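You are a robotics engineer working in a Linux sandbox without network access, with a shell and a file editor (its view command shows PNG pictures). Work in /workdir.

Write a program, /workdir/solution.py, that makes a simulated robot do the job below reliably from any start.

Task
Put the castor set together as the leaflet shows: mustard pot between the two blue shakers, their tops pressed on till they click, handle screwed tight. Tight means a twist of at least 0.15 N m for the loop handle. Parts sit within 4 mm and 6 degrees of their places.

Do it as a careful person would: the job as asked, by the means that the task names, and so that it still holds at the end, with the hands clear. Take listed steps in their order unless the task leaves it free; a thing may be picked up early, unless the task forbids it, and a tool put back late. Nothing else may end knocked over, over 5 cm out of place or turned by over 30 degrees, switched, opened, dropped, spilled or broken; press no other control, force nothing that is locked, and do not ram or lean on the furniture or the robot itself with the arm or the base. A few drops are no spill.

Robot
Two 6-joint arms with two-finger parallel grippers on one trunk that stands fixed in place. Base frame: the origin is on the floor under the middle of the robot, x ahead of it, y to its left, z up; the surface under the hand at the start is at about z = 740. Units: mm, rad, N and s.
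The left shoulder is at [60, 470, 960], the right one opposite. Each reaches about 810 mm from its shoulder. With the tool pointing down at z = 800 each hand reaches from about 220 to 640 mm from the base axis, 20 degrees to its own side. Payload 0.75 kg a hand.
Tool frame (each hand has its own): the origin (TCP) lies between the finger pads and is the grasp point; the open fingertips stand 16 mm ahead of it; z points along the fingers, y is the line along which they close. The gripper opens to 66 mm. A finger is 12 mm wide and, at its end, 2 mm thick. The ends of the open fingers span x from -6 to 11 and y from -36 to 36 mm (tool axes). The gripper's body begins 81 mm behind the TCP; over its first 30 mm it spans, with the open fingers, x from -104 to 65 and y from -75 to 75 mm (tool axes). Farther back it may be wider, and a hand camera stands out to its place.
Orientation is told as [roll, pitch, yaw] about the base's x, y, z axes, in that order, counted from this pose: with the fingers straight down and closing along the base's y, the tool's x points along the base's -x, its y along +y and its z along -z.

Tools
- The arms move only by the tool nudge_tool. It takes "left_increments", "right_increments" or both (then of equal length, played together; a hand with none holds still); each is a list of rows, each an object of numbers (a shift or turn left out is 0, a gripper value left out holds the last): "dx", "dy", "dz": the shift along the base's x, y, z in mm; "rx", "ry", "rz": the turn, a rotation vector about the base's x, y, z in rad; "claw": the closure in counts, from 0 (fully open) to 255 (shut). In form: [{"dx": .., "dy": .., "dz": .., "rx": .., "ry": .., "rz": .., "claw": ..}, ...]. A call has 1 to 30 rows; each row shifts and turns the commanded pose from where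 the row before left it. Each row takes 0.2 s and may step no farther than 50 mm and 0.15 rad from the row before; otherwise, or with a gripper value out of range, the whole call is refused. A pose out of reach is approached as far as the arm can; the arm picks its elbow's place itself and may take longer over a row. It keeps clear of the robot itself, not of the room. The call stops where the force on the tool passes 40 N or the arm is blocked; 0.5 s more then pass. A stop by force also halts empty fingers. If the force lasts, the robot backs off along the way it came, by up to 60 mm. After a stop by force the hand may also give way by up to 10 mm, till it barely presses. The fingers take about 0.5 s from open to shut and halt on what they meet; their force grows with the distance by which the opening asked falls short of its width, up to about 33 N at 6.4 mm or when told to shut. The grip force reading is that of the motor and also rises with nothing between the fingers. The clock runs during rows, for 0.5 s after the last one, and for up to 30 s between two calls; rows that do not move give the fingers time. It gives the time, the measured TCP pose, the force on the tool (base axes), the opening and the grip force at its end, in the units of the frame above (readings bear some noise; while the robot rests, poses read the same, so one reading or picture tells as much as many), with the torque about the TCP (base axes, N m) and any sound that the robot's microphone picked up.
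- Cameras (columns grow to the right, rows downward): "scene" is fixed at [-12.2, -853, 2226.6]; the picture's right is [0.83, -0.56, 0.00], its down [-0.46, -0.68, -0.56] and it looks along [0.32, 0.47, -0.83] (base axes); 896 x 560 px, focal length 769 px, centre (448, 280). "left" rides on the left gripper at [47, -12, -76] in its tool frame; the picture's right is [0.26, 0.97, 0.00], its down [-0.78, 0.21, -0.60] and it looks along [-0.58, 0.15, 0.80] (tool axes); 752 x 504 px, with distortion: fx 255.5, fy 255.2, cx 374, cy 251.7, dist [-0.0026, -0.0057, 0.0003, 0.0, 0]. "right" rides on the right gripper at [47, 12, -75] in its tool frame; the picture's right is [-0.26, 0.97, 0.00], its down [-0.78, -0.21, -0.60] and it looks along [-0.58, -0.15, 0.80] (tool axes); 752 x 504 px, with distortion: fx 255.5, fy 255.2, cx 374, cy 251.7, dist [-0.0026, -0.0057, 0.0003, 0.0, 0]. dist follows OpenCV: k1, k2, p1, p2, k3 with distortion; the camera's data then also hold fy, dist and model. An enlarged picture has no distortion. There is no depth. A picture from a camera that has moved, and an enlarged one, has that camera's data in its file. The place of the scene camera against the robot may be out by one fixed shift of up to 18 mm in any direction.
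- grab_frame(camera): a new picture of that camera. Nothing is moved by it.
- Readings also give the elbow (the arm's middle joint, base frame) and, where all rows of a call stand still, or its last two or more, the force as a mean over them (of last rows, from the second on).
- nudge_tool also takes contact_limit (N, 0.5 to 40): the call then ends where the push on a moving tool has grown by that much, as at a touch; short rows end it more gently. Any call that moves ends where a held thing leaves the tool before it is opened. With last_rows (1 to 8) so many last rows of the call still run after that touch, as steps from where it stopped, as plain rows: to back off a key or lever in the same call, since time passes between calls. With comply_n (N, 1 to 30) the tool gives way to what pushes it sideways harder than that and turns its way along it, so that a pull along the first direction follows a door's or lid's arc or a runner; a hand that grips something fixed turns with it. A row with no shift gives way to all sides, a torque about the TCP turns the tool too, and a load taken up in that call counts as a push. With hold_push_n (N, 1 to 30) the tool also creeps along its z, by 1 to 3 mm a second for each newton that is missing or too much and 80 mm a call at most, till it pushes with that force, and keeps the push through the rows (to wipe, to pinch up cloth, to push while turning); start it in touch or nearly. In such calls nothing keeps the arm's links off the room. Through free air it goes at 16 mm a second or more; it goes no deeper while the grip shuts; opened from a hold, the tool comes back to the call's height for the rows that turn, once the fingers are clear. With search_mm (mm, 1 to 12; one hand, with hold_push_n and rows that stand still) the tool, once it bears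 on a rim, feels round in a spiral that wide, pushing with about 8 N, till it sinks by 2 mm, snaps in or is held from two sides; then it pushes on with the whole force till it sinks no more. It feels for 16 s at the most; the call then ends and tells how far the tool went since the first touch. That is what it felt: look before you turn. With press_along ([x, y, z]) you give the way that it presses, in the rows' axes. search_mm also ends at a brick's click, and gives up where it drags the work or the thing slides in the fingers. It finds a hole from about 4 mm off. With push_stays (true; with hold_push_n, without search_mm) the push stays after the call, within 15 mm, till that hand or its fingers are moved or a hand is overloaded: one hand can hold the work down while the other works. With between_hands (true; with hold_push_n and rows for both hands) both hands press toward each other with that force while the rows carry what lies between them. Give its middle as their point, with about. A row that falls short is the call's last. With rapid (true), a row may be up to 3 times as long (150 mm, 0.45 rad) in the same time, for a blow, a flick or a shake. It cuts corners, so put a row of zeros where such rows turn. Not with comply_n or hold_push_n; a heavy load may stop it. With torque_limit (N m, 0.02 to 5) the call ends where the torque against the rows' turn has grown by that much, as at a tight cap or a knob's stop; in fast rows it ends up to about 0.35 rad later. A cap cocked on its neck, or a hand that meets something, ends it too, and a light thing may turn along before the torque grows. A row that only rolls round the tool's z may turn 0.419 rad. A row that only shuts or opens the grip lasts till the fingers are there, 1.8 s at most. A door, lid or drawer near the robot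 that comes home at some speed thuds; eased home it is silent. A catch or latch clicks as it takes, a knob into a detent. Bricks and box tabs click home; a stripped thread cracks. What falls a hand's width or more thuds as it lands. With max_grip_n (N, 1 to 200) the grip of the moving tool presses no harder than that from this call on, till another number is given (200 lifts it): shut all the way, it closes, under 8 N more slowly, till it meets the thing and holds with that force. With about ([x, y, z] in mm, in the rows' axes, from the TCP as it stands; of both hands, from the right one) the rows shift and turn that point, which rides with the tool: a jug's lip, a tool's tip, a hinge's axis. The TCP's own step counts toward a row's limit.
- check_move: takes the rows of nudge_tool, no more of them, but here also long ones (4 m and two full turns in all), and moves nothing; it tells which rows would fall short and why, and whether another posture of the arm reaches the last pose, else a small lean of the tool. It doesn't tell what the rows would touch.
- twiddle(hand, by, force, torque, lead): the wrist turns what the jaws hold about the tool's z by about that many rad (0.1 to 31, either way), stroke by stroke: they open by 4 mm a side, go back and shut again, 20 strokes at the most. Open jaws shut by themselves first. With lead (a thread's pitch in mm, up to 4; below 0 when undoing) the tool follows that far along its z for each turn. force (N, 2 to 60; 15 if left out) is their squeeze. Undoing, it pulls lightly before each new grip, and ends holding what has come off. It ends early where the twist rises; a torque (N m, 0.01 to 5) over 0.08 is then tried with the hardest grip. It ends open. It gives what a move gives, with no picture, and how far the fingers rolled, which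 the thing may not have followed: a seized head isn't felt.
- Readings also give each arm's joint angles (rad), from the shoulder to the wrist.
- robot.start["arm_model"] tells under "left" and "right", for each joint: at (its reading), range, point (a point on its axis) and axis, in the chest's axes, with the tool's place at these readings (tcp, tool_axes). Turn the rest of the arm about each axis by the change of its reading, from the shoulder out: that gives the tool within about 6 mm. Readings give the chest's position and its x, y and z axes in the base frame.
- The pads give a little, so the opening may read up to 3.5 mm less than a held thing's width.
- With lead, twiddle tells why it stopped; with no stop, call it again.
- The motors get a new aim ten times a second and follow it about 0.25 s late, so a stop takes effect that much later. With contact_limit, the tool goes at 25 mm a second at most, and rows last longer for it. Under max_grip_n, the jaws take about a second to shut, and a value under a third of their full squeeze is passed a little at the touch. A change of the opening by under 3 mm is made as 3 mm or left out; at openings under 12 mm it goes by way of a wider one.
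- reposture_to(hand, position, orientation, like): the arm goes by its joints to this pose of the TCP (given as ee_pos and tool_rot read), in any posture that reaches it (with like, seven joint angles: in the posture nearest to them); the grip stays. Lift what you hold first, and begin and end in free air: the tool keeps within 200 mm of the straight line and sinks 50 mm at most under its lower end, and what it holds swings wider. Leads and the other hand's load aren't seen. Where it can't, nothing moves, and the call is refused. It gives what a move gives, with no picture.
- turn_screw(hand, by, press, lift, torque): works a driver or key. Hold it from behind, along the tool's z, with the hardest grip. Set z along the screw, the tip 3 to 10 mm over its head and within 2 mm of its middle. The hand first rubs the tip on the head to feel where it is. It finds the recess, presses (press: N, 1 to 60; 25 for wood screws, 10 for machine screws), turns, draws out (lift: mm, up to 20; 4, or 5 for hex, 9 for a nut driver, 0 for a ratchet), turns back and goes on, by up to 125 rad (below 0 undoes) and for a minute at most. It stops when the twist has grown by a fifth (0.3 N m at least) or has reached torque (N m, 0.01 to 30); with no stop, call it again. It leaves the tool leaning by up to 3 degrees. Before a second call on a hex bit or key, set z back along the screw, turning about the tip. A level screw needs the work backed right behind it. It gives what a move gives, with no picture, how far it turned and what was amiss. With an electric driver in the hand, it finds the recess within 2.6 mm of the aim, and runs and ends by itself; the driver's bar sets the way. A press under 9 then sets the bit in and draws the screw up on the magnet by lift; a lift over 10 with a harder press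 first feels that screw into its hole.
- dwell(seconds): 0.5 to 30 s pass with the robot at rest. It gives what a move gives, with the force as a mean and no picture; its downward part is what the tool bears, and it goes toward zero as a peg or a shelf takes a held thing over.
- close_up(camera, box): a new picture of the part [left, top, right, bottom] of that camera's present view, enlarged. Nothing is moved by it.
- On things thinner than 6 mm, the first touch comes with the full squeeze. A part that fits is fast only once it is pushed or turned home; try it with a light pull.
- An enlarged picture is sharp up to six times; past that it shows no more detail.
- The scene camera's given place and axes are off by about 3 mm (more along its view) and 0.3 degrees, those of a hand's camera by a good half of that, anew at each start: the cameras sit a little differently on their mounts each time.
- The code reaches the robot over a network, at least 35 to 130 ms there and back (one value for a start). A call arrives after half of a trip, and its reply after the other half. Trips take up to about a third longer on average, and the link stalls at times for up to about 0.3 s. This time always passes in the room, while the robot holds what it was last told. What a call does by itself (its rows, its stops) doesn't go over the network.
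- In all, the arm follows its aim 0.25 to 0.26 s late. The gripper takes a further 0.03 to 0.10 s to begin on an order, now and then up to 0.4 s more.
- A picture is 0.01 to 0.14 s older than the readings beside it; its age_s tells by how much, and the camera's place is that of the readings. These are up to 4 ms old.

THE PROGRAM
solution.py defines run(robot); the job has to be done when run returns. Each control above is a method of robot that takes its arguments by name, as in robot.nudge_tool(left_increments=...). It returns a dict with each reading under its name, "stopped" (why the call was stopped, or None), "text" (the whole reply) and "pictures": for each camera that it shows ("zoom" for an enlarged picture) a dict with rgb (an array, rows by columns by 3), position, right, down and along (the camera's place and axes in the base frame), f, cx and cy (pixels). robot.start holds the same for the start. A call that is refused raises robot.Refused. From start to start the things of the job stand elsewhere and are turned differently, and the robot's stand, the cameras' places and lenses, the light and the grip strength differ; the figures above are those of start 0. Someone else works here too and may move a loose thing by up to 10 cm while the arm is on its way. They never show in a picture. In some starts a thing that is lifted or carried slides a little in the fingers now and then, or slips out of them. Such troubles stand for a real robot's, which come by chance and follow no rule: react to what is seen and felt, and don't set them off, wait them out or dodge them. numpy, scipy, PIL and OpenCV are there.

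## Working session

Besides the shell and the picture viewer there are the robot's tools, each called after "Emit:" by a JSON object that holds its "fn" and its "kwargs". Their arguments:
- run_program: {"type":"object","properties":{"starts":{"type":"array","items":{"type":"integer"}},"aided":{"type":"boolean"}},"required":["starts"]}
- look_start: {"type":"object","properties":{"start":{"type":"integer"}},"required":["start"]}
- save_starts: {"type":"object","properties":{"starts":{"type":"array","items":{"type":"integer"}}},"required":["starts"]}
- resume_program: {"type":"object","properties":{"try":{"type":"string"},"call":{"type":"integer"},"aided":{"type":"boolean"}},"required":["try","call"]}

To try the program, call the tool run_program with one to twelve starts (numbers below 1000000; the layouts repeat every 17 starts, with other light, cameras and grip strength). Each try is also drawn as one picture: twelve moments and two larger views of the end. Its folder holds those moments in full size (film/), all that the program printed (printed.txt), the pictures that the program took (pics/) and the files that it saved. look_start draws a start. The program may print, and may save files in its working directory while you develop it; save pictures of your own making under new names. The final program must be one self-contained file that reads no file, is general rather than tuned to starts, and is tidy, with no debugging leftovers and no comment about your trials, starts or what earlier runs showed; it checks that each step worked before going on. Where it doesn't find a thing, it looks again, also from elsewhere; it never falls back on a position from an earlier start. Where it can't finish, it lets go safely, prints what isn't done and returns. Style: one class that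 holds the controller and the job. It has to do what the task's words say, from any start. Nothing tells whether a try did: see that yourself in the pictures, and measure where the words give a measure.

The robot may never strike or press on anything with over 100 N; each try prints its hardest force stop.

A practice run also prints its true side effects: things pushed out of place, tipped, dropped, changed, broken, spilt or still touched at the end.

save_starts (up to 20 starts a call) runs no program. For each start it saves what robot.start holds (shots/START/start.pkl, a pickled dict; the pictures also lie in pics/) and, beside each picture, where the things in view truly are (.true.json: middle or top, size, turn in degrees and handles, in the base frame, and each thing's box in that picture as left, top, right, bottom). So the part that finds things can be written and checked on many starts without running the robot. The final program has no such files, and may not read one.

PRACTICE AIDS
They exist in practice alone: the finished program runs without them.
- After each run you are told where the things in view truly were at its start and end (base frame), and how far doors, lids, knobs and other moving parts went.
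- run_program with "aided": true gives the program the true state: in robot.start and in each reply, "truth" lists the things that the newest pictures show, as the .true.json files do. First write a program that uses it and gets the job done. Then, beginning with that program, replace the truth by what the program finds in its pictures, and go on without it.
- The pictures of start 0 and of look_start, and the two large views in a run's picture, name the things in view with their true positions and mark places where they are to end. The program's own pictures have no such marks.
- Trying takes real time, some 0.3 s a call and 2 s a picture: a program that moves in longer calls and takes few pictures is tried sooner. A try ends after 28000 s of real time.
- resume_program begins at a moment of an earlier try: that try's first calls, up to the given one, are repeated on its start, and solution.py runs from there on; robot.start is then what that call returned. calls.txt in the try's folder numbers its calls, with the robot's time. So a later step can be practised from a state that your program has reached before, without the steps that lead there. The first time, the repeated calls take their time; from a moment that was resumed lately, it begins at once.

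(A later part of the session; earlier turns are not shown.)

```bash
cd /workdir && sed -n 1,520p solution.py
```

```text
"""Puts the castor set together in the order of its leaflet.

The program first calibrates both arms and all cameras from pictures of the room. It finds each
part by fitting its known shape to the edges in several pictures, plans a grasp that also suits the
part's seat, measures the part again between the fingers, sets it in by touch and looks whether it
sits right. Units: mm, rad, N.
"""
import re
from contextlib import suppress
from copy import copy
from itertools import combinations, product
from types import SimpleNamespace as Record

import cv2
import numpy as np
from scipy.ndimage import map_coordinates
from scipy.spatial import ConvexHull
from scipy.spatial.transform import Rotation

cv2.setNumThreads(1)
X, Y, Z = np.eye(3)


# ---------------------------------------------------------------- poses (4 x 4 matrices)

def dot(a, b):
    return np.einsum("...i,...i->...", a, b)


def length(v):
    return np.sqrt(dot(v, v))


def unit(v):
    return v / np.maximum(length(v), 1e-9)[..., None]


def shift(v):
    v = np.asarray(v, float)
    pose = np.zeros(v.shape[:-1] + (4, 4)) + np.eye(4)
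    pose[..., :3, 3] = v
    return pose


def turn(rotvec, about=(0, 0, 0)):
    rotvec = np.asarray(rotvec, float)
    pose = shift(np.zeros(rotvec.shape))
    matrices = Rotation.from_rotvec(rotvec.reshape(-1, 3)).as_matrix()
    pose[..., :3, :3] = matrices.reshape(rotvec.shape + (3,))
    pose[..., :3, 3] = about - pose[..., :3, :3] @ np.asarray(about, float)
    return pose


def spin(axis, angle):
    return turn(np.multiply.outer(angle, axis))


def inverse(pose):
    return np.linalg.inv(pose)


def carry(pose, points):
    """Points moved by a pose, or by each of several poses."""
    if pose.ndim == 2 and points.size:
        return cv2.transform(points.reshape(1, -1, 3), pose[:3]).reshape(points.shape)
    return points @ np.swapaxes(pose[..., :3, :3], -1, -2) + pose[..., None, :3, 3]


def place_of(pose, point=(0, 0, 0)):
    return pose[..., :3, :3] @ np.asarray(point, float) + pose[..., :3, 3]


def rotvec_of(pose):
    return Rotation.from_matrix(pose[:3, :3]).as_rotvec()


def step_between(a, b):
    """Shift and rotation vector, in base axes, that lead from pose a to pose b."""
    return np.r_[place_of(b) - place_of(a), rotvec_of(b @ inverse(a))]


def stepped(pose, step):
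    return shift(step[:3]) @ turn(step[3:], place_of(pose)) @ pose


def arc(a, b):
    """The shortest rotation vector that takes direction a to direction b."""
    axis = np.cross(a, b)
    return unit(axis) * np.arctan2(np.linalg.norm(axis), np.dot(a, b))


def tilt_of(pose):
    return np.arccos(np.clip(pose[..., 2, 2], -1, 1))


def heading(v):
    return np.arctan2(v[..., 1], v[..., 0])


def wrap(angle):
    return (angle + np.pi) % (2 * np.pi) - np.pi


# ---------------------------------------------------------------- the arms

UPPER_ARM, ELBOW_BEND, FOREARM, HAND = 305.85, 0.19595, 300.0, 199.7
JOINT_LOW = np.array([-2.9, -1.6, 0.42, -2.0, 0.16, -2.9])
JOINT_HIGH = np.array([2.9, 1.225, 2.9, 2.0, 2.1, 2.9])
DEAD_BAND = np.array([2.2, 19.0, 8.0, 3.0, 1.5, 3.0]) / 1000  # how far each joint trails its aim
STIFFNESS = np.array([130.0, 250, 420, 20, 115, 10]) * 1000  # N mm for each radian
SHOULDER_SAG = 6e-5  # for each mm of reach
TOOL_DOWN = spin(Y, np.pi)
FULL_OPENING = 66.0

# What the calibration finds for an arm, and how large each item may be: six joint offsets, the
# lean and shift of its base, and the shift and turn of its camera on the mount.
ARM_ERRORS = np.array([0.07] * 6 + [0.012] * 2 + [4.0] * 3 + [1.5] * 3 + [0.003] * 3)
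SCENE_ERRORS = np.array([12.0] * 3 + [0.005] * 3)

# Bearing inward, radius and height from the shoulder; then tilt, roll and lean of the tool.
CALIBRATION_POSTURES = [
    (0.15, 330, 90, 0.25, 0.5, 0.0), (0.10, 470, 0, 0.0, -0.3, 0.35), (0.30, 500, -10, 0.0, -1.3, -0.3),
    (0.45, 540, 20, 0.7, -0.5, 0.0), (0.50, 400, 60, 0.1, 0.5, -0.4), (0.65, 520, -10, -0.1, 1.4, 0.0),
    (0.90, 560, 30, 0.2, 0.0, 0.4), (0.95, 620, 0, 0.8, -0.9, 0.2), (0.80, 430, 40, 0.3, -0.9, -0.35)]


def forward(q):
    """The tool's pose, seen from the shoulder, at the joint angles q."""
    q = np.moveaxis(q, -1, 0)
    upper = spin(Z, q[0]) @ spin(Y, q[1] + ELBOW_BEND) @ shift(UPPER_ARM * Z)
    wrist = upper @ spin(Y, q[2] - ELBOW_BEND) @ shift(FOREARM * Z)
    return wrist @ spin(Z, q[3]) @ spin(Y, q[4]) @ spin(Z, q[5]) @ shift(HAND * Z)


def backward(pose):
    """Joint angles for tool poses seen from the shoulder; out of reach the arm is stretched."""
    wrist = place_of(pose, -HAND * Z)
    waist = heading(wrist)
    cosine = ((wrist ** 2).sum(-1) - UPPER_ARM ** 2 - FOREARM ** 2) / (2 * UPPER_ARM * FOREARM)
    elbow = np.arccos(np.clip(cosine, -1, 1))
    shoulder = (np.arctan2(np.hypot(wrist[..., 0], wrist[..., 1]), wrist[..., 2])
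                - np.arctan2(FOREARM * np.sin(elbow), UPPER_ARM + FOREARM * np.cos(elbow)))
    rest = spin(Y, -shoulder - elbow) @ spin(Z, -waist) @ pose
    return np.stack([waist, shoulder - ELBOW_BEND, elbow + ELBOW_BEND, heading(rest[..., :3, 2]),
                     tilt_of(rest), np.arctan2(rest[..., 2, 1], -rest[..., 2, 0])], -1)


def read_pose(reply, hand):
    pose = shift(reply[hand + "_ee_pos"])
    pose[:3, :3] = Rotation.from_euler("xyz", reply[hand + "_tool_rot"]).as_matrix()
    return pose @ TOOL_DOWN


def camera_pose(data):
    pose = shift(data["position"])
    axes = np.column_stack([data["right"], data["down"], data["along"]])
    pose[:3, :3] = Rotation.from_matrix(axes).as_matrix()
    return pose


def new_arm(hand, start):
    """An arm's state: its calibration, its joints as read and as aimed, and what it holds."""
    shoulder = np.add(start["arm_model"][hand]["point"][1], start["chest position"])
    q = backward(shift(-shoulder) @ read_pose(start, hand))
    arm = Record(hand=hand, side=np.sign(shoulder[1]), shoulder=shoulder, q=q, aim=aim_for(q, 0),
                 slack=np.zeros(6), opening=FULL_OPENING, held=None, plan=None, parked=False, given_mount=np.eye(4))
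    set_errors(arm, np.zeros(len(ARM_ERRORS)))
    return arm


def set_errors(arm, errors):
    arm.errors, arm.offsets = errors, errors[:6]
    arm.base = shift(arm.shoulder + errors[8:11]) @ turn([*errors[6:8], 0])
    arm.mount = stepped(arm.given_mount, errors[11:17])


def tool_pose(arm, q=None):
    """Where the tool truly is at the joint readings q."""
    return arm.base @ forward((arm.q if q is None else q) + arm.offsets)


def joints_for(arm, pose):
    return backward(inverse(arm.base) @ pose) - arm.offsets


def joint_margin(arm, pose):
    """How far the nearest joint stays from its limit; below zero the pose is out of reach."""
    q = joints_for(arm, pose)
    return np.minimum(q - JOINT_LOW, JOINT_HIGH - q).min(-1)


def radial_pose(arm, position, tilt=0.0, roll=0.0, lean=0.0):
    """The tool at a position, tilted outward from the shoulder, leant aside and rolled."""
    outward = heading(np.subtract(position, arm.shoulder))
    return (shift(position) @ spin(Z, outward) @ spin(Y, -tilt) @ spin(X, lean) @ spin(Z, roll)
            @ TOOL_DOWN)


def jacobian(arm, point):
    """How a point of the tool moves (mm) for each radian of each joint."""
    places = place_of(tool_pose(arm, arm.q + 0.001 * np.eye(7, 6)), point)
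    return (places[:6] - places[6]).T / 0.001


def aim_for(q, slack):
    """The joint command at which the joints come to rest at q, arriving from the side of slack."""
    reach = np.hypot(*place_of(forward(q))[:2])
    return q + slack * DEAD_BAND - [0, SHOULDER_SAG * reach, 0, 0, 0, 0]


def eased(count):
    """Shares of a way for a number of rows, with a soft start and end."""
    share = np.arange(1, count + 1) / count
    return share - 0.8 * np.sin(2 * np.pi * share) / (2 * np.pi)


# ---------------------------------------------------------------- pictures and calibration

def project(view, points):
    """Pixel positions and depths of points."""
    x, y, depth = np.moveaxis(carry(inverse(view.pose), points), -1, 0)
    scale = float(view.f) / np.maximum(depth, 1.0)
    return np.stack([x * scale + float(view.centre[0]), y * scale + float(view.centre[1])], -1), depth


def rays_of(view, pixels):
    """Directions, in the camera's axes, in which pixels look."""
    plane = (pixels - view.centre) / view.f
    return unit(np.concatenate([plane, np.ones(plane.shape[:-1] + (1,))], -1))


def find_features(view):
    """SIFT features of a picture, as rays and descriptors."""
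    grey = cv2.cvtColor(view.rgb, cv2.COLOR_RGB2GRAY)
    clear = cv2.erode(view.clear, np.ones((21, 21), np.uint8))
    sift = cv2.SIFT_create(1500, contrastThreshold=0.012, enable_precise_upscale=True)
    points, descriptors = sift.detectAndCompute(grey, clear)
    if len(points) < 10:
        return ()
    pixels = np.array([point.pt for point in points])
    return rays_of(view, pixels), np.sqrt(descriptors / descriptors.sum(1, keepdims=True)).astype("f2")


def match_features(views, tolerance):
    """Pairs of rays that show the same point, among those that nearly meet at the present poses."""
    matches = []
    for a, b in combinations(range(len(views)), 2):
        baseline = place_of(views[b].pose) - place_of(views[a].pose)
        if length(baseline) < 10 or not (views[a].features and views[b].features):
            continue
        (rays_a, words_a), (rays_b, words_b) = views[a].features, views[b].features
        normals = unit(np.cross(baseline, rays_a @ views[a].pose[:3, :3].T))
        gap = normals.astype("f4") @ (rays_b @ views[b].pose[:3, :3].T).astype("f4").T
        likeness = (words_a.astype("f4") @ words_b.astype("f4").T) * (np.abs(gap) < tolerance)
        i, j = np.arange(len(rays_a)), likeness.argmax(1)
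        best, mutual = likeness[i, j], likeness.argmax(0)[j] == i
        likeness[i, j] = 0
        good = mutual & (best > 0.92) & (1 - best < 0.45 * (1 - likeness.max(1)))
        if good.sum() >= 10:
            matches.append((a, b, rays_a[good], rays_b[j[good]]))
    return matches


def ray_gaps(matches, poses):
    """By what angle matched rays miss each other."""
    gaps = []
    for a, b, rays_a, rays_b in matches:
        baseline = unit(place_of(poses[b]) - place_of(poses[a]))
        u, v = rays_a @ poses[a][:3, :3].T, rays_b @ poses[b][:3, :3].T
        spread = 2 - (u @ baseline) ** 2 - (v @ baseline) ** 2
        gaps.append(np.cross(u, v) @ baseline / np.sqrt(spread + 1e-3))
    return np.concatenate(gaps)


def adjust(errors, sizes, matches, poses_of, scales):
    """Robust Gauss-Newton steps on the calibration. Also gives the gaps that are left."""
    for scale in scales:
        gaps = ray_gaps(matches, poses_of(errors))
        slopes = np.column_stack([(ray_gaps(matches, poses_of(errors + 0.01 * probe)) - gaps) / 0.01
                                  for probe in np.diag(sizes)])
        weighted = slopes.T / (1 + (gaps / scale) ** 2) ** 2 / (2 * scale) ** 2
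        normal = weighted @ slopes + np.eye(len(sizes))
        errors = errors - sizes * np.linalg.solve(normal, weighted @ gaps + errors / sizes)
    return errors, np.abs(gaps)


def calibrate(arms, scene, views, tolerance):
    """Fits the errors of both arms and of the scene camera; gives the number of rays that agree.

    The tolerance is the angle by which the pictures may disagree so far.
    """
    def poses_of(errors):
        for arm, own in zip(arms.values(), errors[:-6].reshape(2, -1)):
            set_errors(arm, own)
        scene.errors, scene.pose = errors[-6:], stepped(scene.given, errors[-6:])
        for camera, arm in arms.items():
            own = [view for view in views if view.camera == camera]
            for view, pose in zip(own, tool_pose(arm, np.array([view.q for view in own])) @ arm.mount):
                view.pose = pose
        return [view.pose if view.camera in arms else scene.pose for view in views]

    for view in views:
        if view.features is None:
            view.features = find_features(view)
    errors = np.concatenate([item.errors for item in (*arms.values(), scene)])
    scales = np.r_[np.geomspace(tolerance / 3, 0.0012, 10 if tolerance > 0.05 else 3), 0.001]
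    errors, gaps = adjust(errors, np.r_[ARM_ERRORS, ARM_ERRORS, SCENE_ERRORS],
                          match_features(views, tolerance), poses_of, scales)
    for view, pose in zip(views, poses_of(errors)):
        view.pose = pose
    return int((gaps < 0.002).sum())


# ---------------------------------------------------------------- solids

SMOOTH, SHARP, DOTTED = range(3)
SIDES = unit(np.array([side for side in product(range(-2, 3), repeat=3) if max(map(abs, side)) == 2], float))


def lathe(profile, pose=np.eye(4), dots=()):
    """A body of revolution about z. Its profile (r, z, r, z, ...) runs up on the outside.

    The dots, each as r, z and the surface's slope there, are rings of small dark holes.
    """
    corners = np.reshape(profile, (-1, 2)).astype(float)
    bottom, (radius, top) = corners[:, 1].min(), corners.max(0)
    low, high = np.array([0, bottom - 40]), np.array([radius + 40, top + 40])
    mask = np.zeros(((high - low) * 4).astype(int)[::-1], np.uint8)
    cv2.fillPoly(mask, [np.round((corners - low) * 4).astype(np.int32)], 1)
    field = (cv2.distanceTransform(1 - mask, cv2.DIST_L2, 5) - cv2.distanceTransform(mask, cv2.DIST_L2, 5)) / 4

    outline = np.concatenate([np.linspace(a, b, int(np.linalg.norm(b - a) / 3) + 1, endpoint=False)
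                              for a, b in zip(corners, np.roll(corners, -1, 0))])
    runs = np.roll(outline, -1, 0) - outline
    normals = unit(runs[:, ::-1] * [1, -1])
    before = np.roll(normals, 1, 0)
    count = int(np.clip(2.5 * radius, 24, 100))
    pitch = 2 * np.pi / count

    def swept(pairs, offset=0.0):
        angles = (np.arange(count)[:, None] + offset) * pitch
        r, z = pairs.T
        return np.stack([r * np.cos(angles), r * np.sin(angles), z + 0 * angles], -1).reshape(-1, 3)

    radii = outline * [1, 0]
    rings = [swept(outline), swept(radii, 0.5) - swept(radii, -0.5), swept(before), swept(normals)]
    ribs = [swept(outline + runs / 2, 0.5), swept(runs, 0.5), swept(normals), swept(normals, 1)]
    r, z, slope = np.reshape(dots, (-1, 3)).T
    faces, widths = swept(np.c_[np.sin(slope), np.cos(slope)]), np.c_[r + 3, 0 * r]
    dotted = [swept(np.c_[r, z]), swept(widths, 0.5) - swept(widths, -0.5), faces, faces]
    edges = np.stack([np.concatenate(parts) for parts in zip(rings, ribs, dotted)], 1)
    styles = np.r_[np.tile(np.where(dot(before, normals) < 0.8, SHARP, SMOOTH), count),
                   [SMOOTH] * len(ribs[0]), [DOTTED] * len(faces)]
    solid = np.hypot(*edges[:, 0, :2].T) > 0.1
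    return placed(Record(field=field, edges=edges[solid], styles=styles[solid],
                         low=np.array([-radius, -radius, bottom]), high=np.array([radius, radius, top])), pose)


def block(size, pose=np.eye(4)):
    """A box about the origin."""
    half, edges = np.array(size) / 2, []
    for along, sign_a, sign_b in product(range(3), (-1, 1), (-1, 1)):
        run, a, b = np.roll(np.eye(3), -along, 0) * [[1], [sign_a], [sign_b]]
        count = int(np.clip(size[along] / 4, 1, 60))
        edges += [[(a + b + run * share) * half, run * size[along] / count, a, b]
                  for share in (2 * np.arange(count) + 1) / count - 1]
    return placed(Record(field=None, edges=np.array(edges), styles=np.full(len(edges), SHARP),
                         low=-half, high=half), pose)


def placed(body, pose):
    """Moves a body's edges, each a point, its run and the normals of its two faces, to a pose."""
    body.edges = body.edges @ pose[:3, :3].T
    body.edges[:, 0] += place_of(pose)
    body.inward = inverse(pose)
    return body


def solid_of(*bodies):
    """A solid of several bodies. Its turns tell by what angle about each axis its outline moves 1 mm."""
    edges = np.concatenate([body.edges for body in bodies])
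    hull = edges[np.unique((edges[:, 0] @ SIDES.T).argmax(0)), 0]
    low, high = hull.min(0), hull.max(0)
    spokes = hull - (low + high) / 2
    is_round = len(bodies) == 1 and bodies[0].field is not None
    return Record(bodies=bodies, edges=edges, styles=np.concatenate([body.styles for body in bodies]),
                  hull=hull, low=low, high=high, middle=(low + high) / 2, radius=length(spokes).max(),
                  turns=[1, 1, not is_round] / length(np.cross(spokes[:, None], np.eye(3))).max(0))


def depth_in(body, x, y, z):
    """The distance of points, in a body's own axes, from its surface; below zero inside."""
    if body.field is None:
        beyond = np.abs([x, y, z]) - body.high[:, None]
        return np.linalg.norm(np.maximum(beyond, 0), axis=0) + np.minimum(beyond.max(0), 0)
    return map_coordinates(body.field, [(z - body.low[2] + 40) * 4, np.hypot(x, y) * 4], order=1, mode="nearest")


def clearance(things, points, reach=30.0):
    """The distance of points from the nearest of some things, as far as it is within a reach."""
    flat = points.reshape(1, -1, 3).astype("f4")
    least = np.full(flat.shape[1], reach, "f4")
    for thing in things if flat.size else ():
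        own = carry(inverse(thing.pose), flat)
        close = np.flatnonzero(cv2.inRange(own, thing.solid.low - reach, thing.solid.high + reach))
        for body in thing.solid.bodies if len(close) else ():
            local = carry(body.inward, own[:, close])
            near = np.flatnonzero(cv2.inRange(local, body.low - reach, body.high + reach))
            least[close[near]] = np.minimum(least[close[near]], depth_in(body, *local[0, near].T))
    return least.reshape(points.shape[:-1])


def middle_of(thing):
    return place_of(thing.pose, thing.solid.middle)


def circle(r, z, radius, count=12):
    """The profile of a round wire."""
    angles = 2 * np.pi * np.arange(count) / count
    return np.c_[r + radius * np.cos(angles), z + radius * np.sin(angles)]


# ---------------------------------------------------------------- the parts and the gripper

TABLE_TOP, BOARD_TOP, TABLE_CORNER = 740.0, 749.0, np.array([160.0, -800.0])
RING_PLACES = [spin(Z, 0.4 * np.pi * ring) @ shift(57.2 * X) for ring in range(5)]

# For each kind of part: its host, its height on that, how far over its seat it enters, and the rim's radius.
SEATS = {"frame": ("stand", 42.2, 35, 9), "cruet": ("frame", -28.2, 37, 23), "shaker": ("frame", -28.2, 37, 23),
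         "pot": ("frame", -28.2, 37, 23), "stopper": ("cruet", 80.3, 13, 12), "top": ("shaker", 64, 10, 15),
         "lid": ("pot", 52, 6, 20), "handle": ("stand", 68.3, 9, 9)}
RING_ORDER = ["cruet", "cruet", "shaker", "pot", "shaker"]
RESTING_TILTS = {"cruet": 1.57, "shaker": 1.57, "pot": 1.57, "stopper": 1.57, "top": 1.57, "lid": 1.0, "handle": 1.64}
LEAFLET_ORDER = ["stand", "frame", "cruet", "cruet", "shaker", "shaker", "pot", "stopper", "stopper", "top", "top",
                 "lid", "handle"]

SOLIDS = {
    "stand": solid_of(lathe([
        0, 0, 82, 0, 83, 2.5, 80.5, 6, 83.3, 11, 85, 17, 85, 20.5, 80.3, 20.5, 79.8, 14, 16, 14, 12.5, 20, 8, 24.3,
        10.2, 32.5, 8, 38, 11, 42.2, 3.9, 42.2, 3.9, 74.5, 3.1, 77.2, 0, 77.2])),
    "frame": solid_of(
        lathe([4.6, 0, 12.5, 0, 13.2, 7.5, 10.9, 9.6, 10.8, 20.5, 12, 23.7, 4.6, 23.7]),
        *[lathe([21.3, 0, 23.5, 0, 23.5, 8.8, 21.3, 9], place) for place in RING_PLACES],
        *[lathe([0, -46, 2.4, -46, 2.4, -23, 0, -23], place @ shift(3.3 * Z) @ spin(Y, np.pi / 2))
          for place in RING_PLACES]),
    "cruet": solid_of(lathe([
        0, 0, 17.8, 0, 19.4, 2.5, 19.6, 54, 19.4, 59, 18, 63.5, 13.8, 68.5, 10.7, 73, 9.3, 77.5, 9.2, 86.5,
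        11.4, 90.7, 11.9, 93.3, 6.1, 93.3, 6.1, 70, 0, 70])),
    "shaker": solid_of(lathe([
        0, 0, 17.8, 0, 19.4, 2, 19.4, 55, 15.4, 64, 12, 64, 11.9, 73, 10.9, 74.1, 9, 74.1, 9, 73.8, 0, 73.8])),
    "pot": solid_of(lathe([0, 0, 17.8, 0, 19.6, 2, 19.8, 58, 14.4, 58, 14.4, 20, 0, 20])),
    "stopper": solid_of(lathe([
        0, 0, 4.1, 0, 5.4, 2.2, 5.4, 13, 9, 13, 9, 16, 4.9, 18, 4.9, 20, 9.2, 25.5, 9.2, 34.2, 3.8, 40.2, 0, 40.2])),
    "top": solid_of(lathe([
        12.3, 0, 15.2, 0, 14.7, 3.2, 14.5, 12, 13.8, 15.3, 12.2, 18.6, 8, 21.5, 4.5, 22.5, 0, 22.9, 0, 11, 12.3, 11],
        dots=[0.15, 22.9, 0, 4.05, 22.6, 0.15, 9.7, 20.4, 0.6])),
    "lid": solid_of(lathe([
        0, 0, 13.6, 0, 13.6, 6, 19, 6.5, 19, 8.3, 14, 13.2, 5, 16.3, 4.1, 19.5, 6.9, 21.2, 6.9, 29, 3.3, 32, 0, 32.4])),
    "handle": solid_of(
        lathe([3.8, 0, 9.8, 0, 11, 1.5, 9.2, 14, 4.8, 22, 4.6, 45.5, 7.7, 51.3, 4.5, 57.5, 5.7, 69, 0, 69, 0, 12, 3.8, 12]),
        lathe(circle(19, 0, 3.9), shift(90.5 * Z) @ spin(X, np.pi / 2)),
        lathe([0, 109.5, 2.7, 110.6, 3.8, 113.3, 2.7, 116, 0, 117])),
}

BOARD = solid_of(block([840, 260, 8], shift(-5 * Z)), block([828, 248, 1.2], shift(-0.6 * Z)),
                 block([60, 102, 16], shift([374, -47, 8])), lathe([0, 0, 3.5, 0, 3.5, 12, 0, 12], shift(-345 * X)))
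LEAFLET = solid_of(block([3, 420, 300], spin(Y, np.pi / 6) @ shift([1.5, 0, 150])))
LOADED_STAND = solid_of(lathe([0, 0, 85, 0, 78, 75, 68, 125, 0, 125]))
FURNITURE = solid_of(block([1000, 1600, 40], shift([500, 0, TABLE_TOP - 20])),
                     block([400, 1400, 45], shift([-22, 0, 812])))

# Convex pieces of the gripper in the tool's axes, each as sections (z, range of x, range of y).
FINGER = [[(15.5, (-3.5, 6.5), (0, 2)), (-36, (-21.5, 18), (4.3, 24)), (-57, (-28, 22), (6.2, 26))],
          [(-38, (0, 18), (4.5, 24.5)), (-46, (0, 25.5), (5.2, 26)), (-57, (-28, 27.5), (6.2, 26)),
           (-80, (-21, 21), (7, 26))]]
HAND_BODY = [[(-74, (-22, 22), (-76, 76)), (-103, (-22, 22), (-76, 76))],
             [(-72, (20, 63), (-25, 25)), (-97, (20, 63), (-25, 25))],
             [(-93, (-108, -90), (-25, 25)), (-118, (-118, 0), (-25, 25)), (-142, (-80, 0), (-25, 25))],
             [(-103, (-38, 30), (-36, 36)), (-230, (-45, 45), (-45, 45))]]
SIGHT_STEPS = np.r_[np.arange(1.5, 30, 1.5), np.arange(30, 200, 4.0)]


def new_part(kind):
    """A part that is yet to be found."""
    return Record(kind=kind, solid=SOLIDS[kind], pose=np.eye(4), lost=True, seat=None, clicked=False, failed=[])


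def hull_of(thing):
    return carry(thing.pose, thing.solid.hull)


def corners_of(sections):
    return np.array([(x, y, z) for z, xs, ys in sections for x in xs for y in ys], float)


def finger_pieces(opening):
    return [(corners_of(piece) + opening / 2 * Y) * [1, side, 1] for piece in FINGER for side in (-1, 1)]


def arm_pieces(arm):
    """Convex pieces that enclose an arm's links and hand, as their corners in the base frame."""
    q, tool = arm.q + arm.offsets, tool_pose(arm)
    elbow = place_of(arm.base @ spin(Z, q[0]) @ spin(Y, q[1] + ELBOW_BEND), UPPER_ARM * Z)
    joints = [arm.shoulder - 130 * Z, arm.shoulder, elbow, place_of(tool, -HAND * Z)]
    ball = 58 * unit(np.array(list(product((-1.0, 0.0, 1.0), repeat=3))))
    return ([np.r_[a + ball, b + ball] for a, b in zip(joints, joints[1:])]
            + [carry(tool, piece) for piece in finger_pieces(arm.opening) + [*map(corners_of, HAND_BODY)]])


def planes_of(pieces, margin, eye):
    """The planes round each of some convex pieces, in the axes of a camera."""
    hulls = [ConvexHull(carry(inverse(eye), piece)).equations - [0, 0, 0, margin] for piece in pieces]
    return [np.unique(hull.round(5), axis=0).astype("f4") for hull in hulls]


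def scattered(sections, spacing):
    """Points all over a piece of the gripper, closer together towards the fingertips."""
    corners = corners_of(sections)
    shares = np.array([(a, b, 12 - a - b) for a in range(13) for b in range(13 - a)]) / 12
    points = (shares @ corners[ConvexHull(corners).simplices]).reshape(-1, 3)
```

```bash
cd /workdir && sed -n 520,960p solution.py
```

```text
    points = (shares @ corners[ConvexHull(corners).simplices]).reshape(-1, 3)
    cells = np.round(points / (spacing + 0.1 * (15.5 - points[:, 2:])))
    return np.r_[corners, points[np.unique(cells, axis=0, return_index=True)[1]]]


FINGER_POINTS = np.concatenate([scattered(piece, 3) for piece in FINGER])
BODY_POINTS = np.concatenate([scattered(piece, 6) for piece in HAND_BODY])
BODY_CORNERS = np.concatenate([corners_of(piece) for piece in HAND_BODY])
HAND_SOLID = solid_of(block([44, 118, 95], shift(-32 * Z)), block([185, 155, 70], shift([-27, 0, -107])),
                      block([100, 100, 130], shift(-190 * Z)))
FOREARM_SOLID = solid_of(block([100, 100, FOREARM + 50], shift(FOREARM / 2 * Z)))


def hand_points(opening):
    finger = FINGER_POINTS + opening / 2 * Y
    return np.r_[finger, finger * [1, -1, 1], BODY_POINTS]


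def obstacles_of(arm):
    """An arm's hand and forearm, as things to keep clear of."""
    q = arm.q + arm.offsets
    elbow = arm.base @ spin(Z, q[0]) @ spin(Y, q[1] + ELBOW_BEND) @ shift(UPPER_ARM * Z)
    return [Record(solid=HAND_SOLID, pose=tool_pose(arm)),
            Record(solid=FOREARM_SOLID, pose=elbow @ spin(Y, q[2] - ELBOW_BEND))]


# ---------------------------------------------------------------- fitting shapes to pictures

def visible_edges(view, thing, others=(), most=300):
    """Points on those edges of a thing that a picture shows, in its own axes, with runs and normals."""
    solid = thing.solid
    rays = place_of(inverse(thing.pose), place_of(view.pose)) - solid.edges[:, 0]
    first, second = dot(solid.edges[:, 2], rays) > 0, dot(solid.edges[:, 3], rays) > 0
    chosen = np.flatnonzero((first != second) | ((solid.styles != SMOOTH) & first))
    chosen = chosen[in_sight(view, carry(thing.pose, solid.edges[chosen, 0]))]
    thinning = max(len(chosen) / most, 1.0)
    chosen = chosen[np.arange(len(chosen)) * 0.618034 % 1 <= 1 / thinning]
    sight = solid.edges[chosen, :1] + unit(rays[chosen])[:, None] * SIGHT_STEPS[:, None]
    chosen = chosen[clearance([thing, *others], carry(thing.pose, sight), 0).min(1) > -0.45]
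    normals = np.cross(solid.edges[chosen, 1], unit(rays[chosen]))
    return Record(points=solid.edges[chosen, 0], runs=solid.edges[chosen, 1], normals=unit(normals),
                  lengths=length(normals) * thinning, outer=(first != second)[chosen],
                  dotted=solid.styles[chosen] == DOTTED)


def in_sight(view, points):
    """Which points lie in the picture and are not hidden by the robot."""
    pixels, depth = project(view, points)
    x, y = np.moveaxis(pixels, -1, 0)
    seen = (depth > 20) & (x >= 0) & (y >= 0) & (x < view.size[0] - 1) & (y < view.size[1] - 1)
    doubtful = seen.copy()
    if view.clear is not None:
        doubtful[seen] = view.clear[y[seen].astype(int), x[seen].astype(int)] == 0
    rays = carry(inverse(view.pose), points[doubtful]).astype("f4").T
    free = np.ones(rays.shape[1], bool)
    for planes in view.blockers if len(free) else ():
        heights = planes[:, 3]
        rates = planes[:, :3] @ rays / -heights[:, None]
        free &= rates[heights > 0].min(0, initial=1e9) < rates[heights < 0].max(0, initial=1.0)
    seen[doubtful] = free
    return seen


def clear_pixels(view):
    """The mask of the pixels that do not show the robot."""
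    grid = np.dstack(np.meshgrid(*(np.linspace(1, size - 2, size // 5) for size in view.size)))
    far = carry(view.pose, 1500 * rays_of(view, grid))
    return cv2.resize(in_sight(view, far).astype(np.uint8), view.size)


def prepare_edges(view):
    """Marks the ridges of a picture's colour slope, each with twice its angle and its strength."""
    image = cv2.GaussianBlur(np.sqrt(view.rgb.astype("f4") + 8), (0, 0), 1.2)
    slope_x, slope_y = cv2.Sobel(image, -1, 1, 0), cv2.Sobel(image, -1, 0, 1)
    xx, yy, xy = (cv2.transform(a * b, np.ones((1, 3))) for a, b in
                  ((slope_x, slope_x), (slope_y, slope_y), (slope_x, slope_y)))
    power, angles = xx + yy, cv2.phase(xx - yy, 2 * xy)
    columns, rows = np.meshgrid(*(np.arange(size, dtype="f4") for size in view.size))
    right, down = 1.8 * np.cos(angles / 2), 1.8 * np.sin(angles / 2)
    beside = np.maximum(*(cv2.remap(power, columns + way * right, rows + way * down, cv2.INTER_LINEAR)
                          for way in (1, -1)))
    floor = 20 * float(np.percentile(power[::4, ::4], 35)) + 0.1
    strength = (power > beside) * power / (power + floor)
    view.ridges = (128.5 + 127 * cv2.merge([np.cos(angles) * strength, np.sin(angles) * strength])).astype(np.uint8)
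    return view


def unpacked(ridges):
    """The cosines and sines, scaled by strength, that some ridges hold as bytes."""
    return cv2.split((ridges.astype("f4") - 128) / 127)


def dot_gaps(view):
    """Maps how many eighths of a pixel each one is from the nearest small dark dot."""
    if not hasattr(view, "dots"):
        grey, blobs = np.log(cv2.cvtColor(view.rgb, cv2.COLOR_RGB2GRAY).astype("f4") + 20), 0
        for size in (1.3, 2.6):
            soft = cv2.GaussianBlur(grey, (0, 0), size)
            xx, yy, xy = (cv2.Sobel(soft, -1, *order) * size ** 2 / 4 for order in ((2, 0), (0, 2), (1, 1)))
            blobs = np.maximum(blobs, (xx + yy) / 2 - 1.5 * cv2.magnitude((xx - yy) / 2, xy))
        peaks = (blobs > 0.018) & (blobs == cv2.dilate(blobs, np.ones((5, 5))))
        view.dots = cv2.convertScaleAbs(cv2.distanceTransform((~peaks).astype(np.uint8), cv2.DIST_L2, 5), alpha=8)
    return view.dots


def edge_response(view, pose, edges, offsets):
    """How clearly the picture shows an edge at offsets (mm) from each expected one, from 0 to 1."""
    pixels, beside, ahead = project(view, carry(pose, edges.points + 0.1 * np.array(
        [0 * edges.runs, edges.normals, edges.runs])))[0].astype("f4")
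    spots = pixels.T[..., None] + (beside - pixels).T[..., None] * (10 * offsets).astype("f4")
    cosine, sine = unpacked(cv2.remap(view.ridges, *spots, cv2.INTER_LINEAR, borderValue=(128, 128)))
    angle = 2 * heading(ahead - pixels)[:, None] + np.pi
    strength = cv2.magnitude(cosine, sine)
    agreement = (cosine * np.cos(angle) + sine * np.sin(angle)) / (strength + 1e-6)
    response = strength * np.exp(6 * (agreement - 1))
    if edges.dotted.any():
        gaps = cv2.remap(dot_gaps(view), *spots, cv2.INTER_LINEAR, borderValue=255) / 80 / length(beside - pixels)[:, None]
        response[edges.dotted] = 1 / (1 + np.square(gaps[edges.dotted] / 1.3))
    return response


def best_step(slopes, weights, response, offsets, blur):
    """Tries many steps at random, to find about where the most edges agree."""
    chance = np.random.default_rng(0)
    pitch = offsets[1] - offsets[0]
    soft = cv2.GaussianBlur(cv2.dilate(response, np.ones((1, 2 * int(0.7 * blur / pitch) + 1))), (0, 1), 0.7 * blur / pitch)
    step, rows = np.zeros(6), np.arange(len(soft))[:, None]
    for width in (1.0, 1.0, 0.5, 0.25):
        steps = np.r_[[step], step + width * chance.normal(size=(250, 6))]
        columns = ((slopes @ steps.T - offsets[0]) / pitch + 0.5).astype(int).clip(0, len(offsets) - 1)
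        step = steps[np.argmax(weights @ soft[rows, columns] - 0.5 * dot(steps, steps))]
    return step


def fit(thing, views, others, spread, blurs=(1.2, 0.8, 0.5), axes=None):
    """Moves a thing till its edges lie on those in the pictures, and scores how well they do.

    The spread tells how far it may be from its pose now: three shifts and three turns, in the axes
    given (its own, at its middle, if none are). Each blur (mm) makes one round.
    """
    axes = thing.pose @ shift(thing.solid.middle) if axes is None else axes
    spread, start, moved = np.array(spread, float), thing.pose, np.zeros(6)
    thing.score, thing.evidence = 0.0, 0.0
    for number, blur in enumerate(blurs):
        reach = 3 * blur + (0 if number else 2.5 * max(spread[:3].max(), 0.5 * thing.solid.radius * spread[3:5].max()))
        offsets = np.linspace(-reach, reach, 2 * int(reach / 0.25) + 1)
        if number < 2:
            seen = [(view, visible_edges(view, thing, others, 250 if number else 100)) for view in views]
            seen = [(view, edges) for view, edges in seen if len(edges.points) > 4]
        if not seen:
            return thing
        points, normals, lengths = (np.concatenate([getattr(edges, key) for _, edges in seen])
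                                    for key in ("points", "normals", "lengths"))
        local = inverse(axes) @ thing.pose
        normals = normals @ local[:3, :3].T
        slopes = np.c_[normals, np.cross(carry(local, points), normals)] * spread
        response = np.concatenate([edge_response(view, thing.pose, edges, offsets) for view, edges in seen])
        weights = lengths / lengths.sum() * min(lengths.sum(), 150) / 1.5
        step = np.zeros(6) if number else best_step(slopes, weights, response, offsets, blur)
        for _ in range(5):
            gaps = (offsets - (slopes @ step)[:, None]).astype("f4")
            pull = response * np.exp(np.maximum(gaps * gaps * (-0.5 / blur ** 2), -12))
            near = np.square(np.square(pull + 1e-3))
            gap, support = dot(near, gaps) / near.sum(1), pull.max(1)
            weighted = slopes.T * weights * support / blur ** 2
            step = step + np.linalg.solve(weighted @ slopes + np.eye(6), weighted @ gap - moved - step)
        moved = moved + step
        change = moved * spread
        thing.pose = axes @ shift(change[:3]) @ turn(change[3:]) @ inverse(axes) @ start
        thing.score, thing.evidence = weights @ support / weights.sum(), lengths.sum()
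    return thing


def refit(thing, views, others, spread, axes=None):
    """Fits a thing near its pose, or up to four times as far off where that suits the pictures clearly better."""
    spread = np.array(spread, float)
    far = fit(fit(copy(thing), views, others, 4 * spread, (2.0, 1.2), axes), views, others, spread, axes=axes)
    if far.score > 1.12 * fit(thing, views, others, spread, axes=axes).score + 0.01:
        vars(thing).update(vars(far))
    return thing
# ---------------------------------------------------------------- searching pictures for shapes

TEMPLATE_SIZE = 48
ANY_EDGE = 8
FAINT_SCORE, LEAST_SCORE, SURE_SCORE, LEAST_RATE = 0.14, 0.22, 0.3, 0.4
TINTS = {"cruet": (176, 130), "shaker": (114, 120), "pot": (20, 140)}  # hue and least saturation


def templates_of(solid):
    """For each of the SIDES, evenly spread points of the edges seen from there, with their runs."""
    if not hasattr(solid, "templates"):
        solid.templates = []
        for side in SIDES:
            eye = solid.middle + 1000 * side
            view = Record(pose=shift(eye) @ turn(arc(Z + 1e-4, -side)), f=1.0, centre=np.array([5, 5]),
                          size=np.array([11, 11]), blockers=[], clear=None)
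            edges = visible_edges(view, Record(solid=solid, pose=np.eye(4)), most=600)
            order = np.argsort(heading(project(view, edges.points)[0] - 5))
            total = np.cumsum((edges.lengths * np.where(edges.outer, 1, 0.4) * ~edges.dotted)[order])
            picks = order[np.searchsorted(total, total[-1] * (np.arange(TEMPLATE_SIZE) * 0.618 % 1))]
            pairs = np.stack([edges.points[picks], edges.points[picks] + unit(edges.runs[picks])], 1)
            solid.templates.append(np.pad(pairs, ((0, 0), (0, 0), (0, 1)), constant_values=1))
        solid.templates = np.array(solid.templates, "f4")
    return solid.templates


def tinted(view, kind):
    """The mask of the pixels that have the colour of a kind of bottle."""
    hue, saturation, _ = cv2.split(cv2.cvtColor(cv2.blur(view.rgb, (3, 3)), cv2.COLOR_RGB2HSV))
    own_hue, least_saturation = TINTS[kind]
    mask = (np.abs((hue.astype(int) - own_hue + 90) % 180 - 90) < 10) & (saturation > least_saturation)
    return cv2.morphologyEx(mask.astype(np.uint8), cv2.MORPH_OPEN, np.ones((3, 3)))


def unexplained(view, known):
    """The mask of the pixels that show neither the robot nor known things; of flat ones the edges count."""
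    mask = view.clear.copy()
    for thing in known:
        if thing.solid is LEAFLET or thing.solid.radius < 75:
            pixels, depth = project(view, carry(thing.pose, thing.solid.edges[:, 0]))
            if (depth > 20).any():
                cv2.fillPoly(mask, [cv2.convexHull(pixels[depth > 20].astype(np.int32))], 0)
        if thing.solid is not FURNITURE:
            edges = visible_edges(view, thing, most=1500)
            ends = carry(thing.pose, edges.points[:, None] + edges.runs[:, None] * [[-0.5], [0.5]])
            cv2.polylines(mask, list(project(view, ends)[0].astype(np.int32)), False, 0, 6)
    return mask


def prepare_search(view, telling, possible=1):
    """Maps, at half size, the distance to the nearest possible edge of each slant in telling pixels."""
    cosine, sine = unpacked(view.ridges)
    strong = ((cv2.magnitude(cosine, sine) > 0.5) & (telling * possible > 0)).astype(np.uint8)
    labels, sizes = cv2.connectedComponentsWithStats(strong)[1:3]
    rows, columns = np.nonzero(strong)
    long = sizes[labels[rows, columns], cv2.CC_STAT_AREA] > 14
    rows, columns = rows[long], columns[long]
    slants = np.arctan2(sine[rows, columns], cosine[rows, columns])
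    view.gaps = np.ones((9,) + telling[::2, ::2].shape, np.uint8)
    for number, layer in enumerate(view.gaps):
        own = (np.abs(wrap(slants - np.pi * number / 4)) < 0.62) | (number == ANY_EDGE)
        layer[rows[own] // 2, columns[own] // 2] = 0
        layer[:] = 2 * np.minimum(cv2.distanceTransform(layer, cv2.DIST_L2, 3), 127)
    view.gaps |= 255 * (1 - telling[::2, ::2])


def edge_gaps(view, pixels, depth, layers):
    """How far (mm) pixels are from an edge in some layers of a view's map, and where that is known."""
    columns, rows = np.moveaxis(pixels + 0.5, -1, 0).astype(np.int32)
    inside = (depth > 20) & (columns >= 0) & (columns < view.size[0]) & (rows >= 0) & (rows < view.size[1])
    gaps = view.gaps[layers, rows * inside >> 1, columns * inside >> 1]
    return gaps * depth / float(view.f), inside & (gaps < 255)


def rate(solid, poses, views, tolerance, count=TEMPLATE_SIZE):
    """For many poses, the share of a solid's edges that the pictures show within a tolerance."""
    found, expected = np.zeros(len(poses)), np.zeros(len(poses))
    middles, transposed = place_of(poses, solid.middle), np.swapaxes(poses[:, :, :], 1, 2)[..., :3].astype("f4")
    for view in views:
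        pixels, depth = project(view, middles)
        slack = (0.7 * solid.radius * view.f / np.maximum(depth, 20))[:, None]
        shown = np.flatnonzero((depth > -solid.radius) & ((pixels > -slack) & (pixels < view.size + slack)).all(1))
        towards = dot(transposed[shown, :3], (place_of(view.pose) - middles[shown])[:, None])
        template = templates_of(solid)[(towards @ SIDES.T).argmax(1), :count]
        pixels, depth = project(view, template.reshape(len(shown), 2 * count, 4) @ transposed[shown])
        slants = (heading(pixels[:, 1::2] - pixels[:, ::2]) * (8 / np.pi) + 12.5).astype(np.int32) & 7
        gaps, known = edge_gaps(view, pixels[:, ::2], depth[:, ::2], slants)
        found[shown] += (known * np.maximum(1 - np.square(gaps / tolerance), 0)).sum(1)
        expected[shown] += known.sum(1)
    return found / (expected + 0.5 * count)


def best_apart(solid, poses, rates, count, distance):
    """The best-rated poses, leaving out those close to a better one."""
    order = np.argsort(-rates)[:3000]
    ends = carry(poses[order], np.outer([-1, 1], Z) * solid.radius * 0.7 + solid.middle).reshape(-1, 6)
    left, chosen = np.ones(len(order), bool), []
    while left.any() and len(chosen) < count:
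        chosen.append(order[left.argmax()])
        left &= np.linalg.norm(ends - ends[left.argmax()], axis=1) > distance
    return poses[chosen]


def search(solid, poses, views, tolerance, freedom=(1, 1, 1, 1, 1, 1)):
    """Narrows many guessed poses down to a few that match the pictures, best first."""
    chance = np.random.default_rng(len(poses))
    rates = np.concatenate([rate(solid, some, views, tolerance, 24)
                            for some in np.array_split(poses, len(poses) // 4000 + 1)])
    for count, share in ((150, 0.8), (60, 0.6), (30, 0.45), (20, 0.3)):
        poses = np.repeat(best_apart(solid, poses, rates, count, tolerance * 1.5), 40, 0)
        steps = chance.normal(size=(len(poses), 6)) * freedom * 0.45 * share * tolerance
        steps[::40] = 0
        poses = poses @ shift(steps[:, :3]) @ turn(1.5 * steps[:, 3:] * solid.turns, solid.middle)
        rates = rate(solid, poses, views, share * tolerance)
    return best_apart(solid, poses, rates, 8, tolerance * 2)


def find_flat(solid, views, low, high, height):
    """Finds a large thing that stands level within a range of x, y and heading."""
    x, y, yaw = np.random.default_rng(0).uniform(low, high, (12000, 3)).T
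    guesses = shift(np.c_[x, y, 0 * x + height]) @ spin(Z, yaw)
    things = [fit(Record(solid=solid, pose=pose), views, [], [4, 4, 3, 0.006, 0.006, 0.01], (3, 2, 1.5, 1))
              for pose in search(solid, guesses, views, 12, (1, 1, 0.3, 0, 0, 1))[:3]]
    return max(things, key=lambda thing: thing.score)


def ground_height(ground, points):
    """The height under points of the ground, a map of heights 4 mm apart."""
    cells = np.clip(((points[..., :2] - TABLE_CORNER) / 4).round().astype(int), 0, np.array(ground.shape) - 1)
    return ground[cells[..., 0], cells[..., 1]]


def lay_down(solid, poses, ground):
    """Lowers poses till the solid rests on the ground."""
    points = carry(poses, solid.hull)
    return shift(np.outer((ground_height(ground, points) - points[..., 2]).max(1), Z)) @ poses


def ground_of(things):
    x, y = np.mgrid[0:800:4, 0:1600:4] + TABLE_CORNER[:, None, None]
    points = np.dstack([x, y, 0 * x + 900])
    for _ in range(16):
        points[..., 2] -= clearance(things, points)
    return cv2.medianBlur(points[..., 2].astype("f4"), 5)


def showing(views, thing):
    """Those views that show some of a thing."""
    return [view for view in views if in_sight(view, hull_of(thing)).mean() > 0.15]


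def measure(thing, views, others, ground, spread=1.5, method=refit):
    """Fits a loose part freely and as standing on the ground, and prefers the latter if it is as good."""
    views = showing(views, thing)
    method(thing, views, others, spread * np.r_[1, 1, 1, thing.solid.turns])
    low = hull_of(thing) - ground_height(ground, hull_of(thing))[:, None] * Z
    if tilt_of(thing.pose) < 8 / thing.solid.radius and low[:, 2].min() < 6:
        upright = copy(thing)
        upright.pose = lay_down(thing.solid, turn([arc(thing.pose[:3, 2], Z)], middle_of(thing)) @ thing.pose, ground)[0]
        if fit(upright, views, others, [2, 2, 0.7, 0, 0, thing.solid.turns[2]]).score > 0.9 * thing.score:
            vars(thing).update(vars(upright))
    return thing


def candidates(kind, views, known, spots, ground):
    """Parts of a kind that might be at some spots, fitted to pictures that are prepared for the search."""
    solid, chance = SOLIDS[kind], np.random.default_rng(len(known))
    large, spots = solid.radius > 75, np.c_[spots[:, :2], ground_height(ground, spots)]
    if not large:
        gaps, seen = np.swapaxes([edge_gaps(view, *project(view, spots + 8 * Z), ANY_EDGE) for view in views], 0, 1)
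        spots = spots[((gaps < (17 if kind in TINTS else 10)) * seen).sum(0) > 0.7 * seen.sum(0) + 0.5]
    count = min(len(spots) * (1 if large else 30), 30000)
    tilts = np.choose(chance.choice(4, count, p=[1, 0, 0, 0] if large else [0.15, 0.4, 0.05, 0.4]),
                      [0, np.pi / 2, np.pi, np.arccos(chance.uniform(-0.6, 1, count))])
    yaws, rolls = chance.uniform(0, 2 * np.pi, (2, count))
    rolls = np.where(np.abs(tilts - np.pi / 2) < 0.3, np.pi / 2 + 0.5 * np.sin(rolls), rolls)
    places = np.resize(chance.permutation(spots), (count, 3)) + chance.uniform(-2, 2, (count, 3))
    guesses = shift(places) @ spin(Z, yaws) @ spin(Y, tilts) @ spin(Z, rolls) @ shift(-solid.middle)
    guesses = np.concatenate([lay_down(solid, some, ground) for some in np.array_split(guesses, 10)])
    guesses = guesses[clearance(known, place_of(guesses, solid.middle)) > 1]
    if not len(guesses):
        return []
    tolerance = 8 if large else 5 if solid.radius > 30 else 3.5
    poses = search(solid, guesses, views, tolerance, (1, 1, 0.3, 0.2, 0.2, 1) if large else 1)
    return [measure(Record(kind=kind, solid=solid, pose=pose), views, known, ground, method=fit)
            for pose in poses[:3 if large else 8]]


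def fits_in(thing, known):
    """Whether a thing that is believed found rests on something and runs through nothing."""
    gaps = clearance(known, carry(thing.pose, thing.solid.edges[:, 0]))
    inside = min(clearance([thing], carry(other.pose, other.solid.edges[:, 0])).min() for other in known)
    return -3 < gaps.min() < 3.5 and np.median(gaps) > 3 and inside > -3


def find_parts(kinds, views, known, spots):
    """Looks for parts of some kinds around some spots; large and coloured parts come first."""
    missing, found = list(kinds), []
    for group in (["stand"], ["frame"], ["cruet"], ["shaker"], ["pot"], ["handle"], ["lid", "stopper", "top"]):
        while wanted := [kind for kind in group if kind in missing]:
            for view in views:
                if wanted[0] in TINTS:
                    prepare_search(view, view.clear, cv2.dilate(tinted(view, wanted[0]), np.ones((7, 7))))
                else:
                    prepare_search(view, unexplained(view, known + found))
            ground = ground_of([thing for thing in known + found if thing.solid.radius > 75])
            options = [thing for kind in wanted for thing in candidates(kind, views, known + found, spots, ground)]
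            count, best = len(found), max([thing.score for thing in options] + [0])
            for thing in sorted(options, key=lambda thing: -thing.score):
                if thing.kind in missing and thing.score > max(LEAST_SCORE, 0.7 * best) and fits_in(thing, known + found):
                    missing.remove(thing.kind)
                    found.append(measure(thing, views, known + found, ground))
            if len(found) == count:
                break
    return found


# ---------------------------------------------------------------- planning grasps and ways

PAD = np.array([1.5, 0.0, 8.0])  # the point between the fingers at which parts are held
AZIMUTHS = np.radians(np.arange(0, 360, 15))
ALL_ROUND, EDGE_ON = np.radians(np.arange(0, 360, 5)), np.radians([90, 270])
LOOP_MIDDLE, LOOP_TOP = 90.5, 108.0
FAR = 715.0  # from this distance on, a shoulder's choice of grasps gets narrow

# Where a part can be gripped: the height on its axis, its width there, from which sides, and at what cost.
GRIPS = {"stand": [(33, 20, ALL_ROUND, 0)],
         "frame": [(18, 23, ALL_ROUND, 0)],
         "cruet": [(50, 39, ALL_ROUND, 0), (82, 19, ALL_ROUND, 0), (22, 39, ALL_ROUND, 0), (12, 39, ALL_ROUND, 0.7)],
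         "shaker": [(48, 39, ALL_ROUND, 0), (18, 39, ALL_ROUND, 2)],
         "pot": [(51, 39, ALL_ROUND, 0), (18, 39, ALL_ROUND, 2)],
         "stopper": [(30, 18, ALL_ROUND, 0), (6, 11, ALL_ROUND, 2)],
         "top": [(11, 30, ALL_ROUND, 0)],
         "lid": [(26, 14, ALL_ROUND, 0), (8, 38, ALL_ROUND, 2)],
         "handle": [(LOOP_MIDDLE, 46, EDGE_ON, 0), (33, 15, ALL_ROUND, 0)]}


def grasps(hold, azimuths):
    """Poses of the tool in a part's axes; at no pitch it comes down along the part's axis."""
    return shift(hold.height * Z) @ spin(Z, azimuths) @ spin(Y, hold.pitch) @ TOOL_DOWN @ shift(-PAD - hold.short * Z)


def new_place(pose, rise=25.0, cost=0.0, seat=None):
    """A pose for a part, with the height from which it comes down there."""
    return Record(pose=pose, rise=rise, cost=cost, seat=seat)


def posture_costs(arm, poses):
    """How awkward tool poses are for an arm; out of reach or in the table they cost without end."""
    q = joints_for(arm, poses)
    margins = np.minimum(q - JOINT_LOW, JOINT_HIGH - q).min(-1)
    lowest = (poses[..., 2, :3] @ BODY_CORNERS.T).min(-1) + poses[..., 2, 3]
    costs = (0.6 * (1 + poses[..., 2, 2]) + 3 * poses[..., 2, 1] ** 2 + 30 * np.maximum(1.15 - q[..., 2], 0) ** 3
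             + 8 * np.maximum(0.3 - margins, 0) ** 2 + 150 * np.maximum(0.02 - margins, 0))
    return np.where((margins > 0) & (poses[..., 2, 2] < 0.1) & (lowest > TABLE_TOP + 5), costs, np.inf)


def working_costs(arm, poses, opening, place, things, supports):
    """What it costs to work at tool poses, with the ways there and back and the room that is left."""
    ways = [poses @ shift(-back * Z) for back in (0, 15, 35, 60)]
    ways += [shift(share * place.rise * Z) @ poses for share in (0.5, 1)]
```

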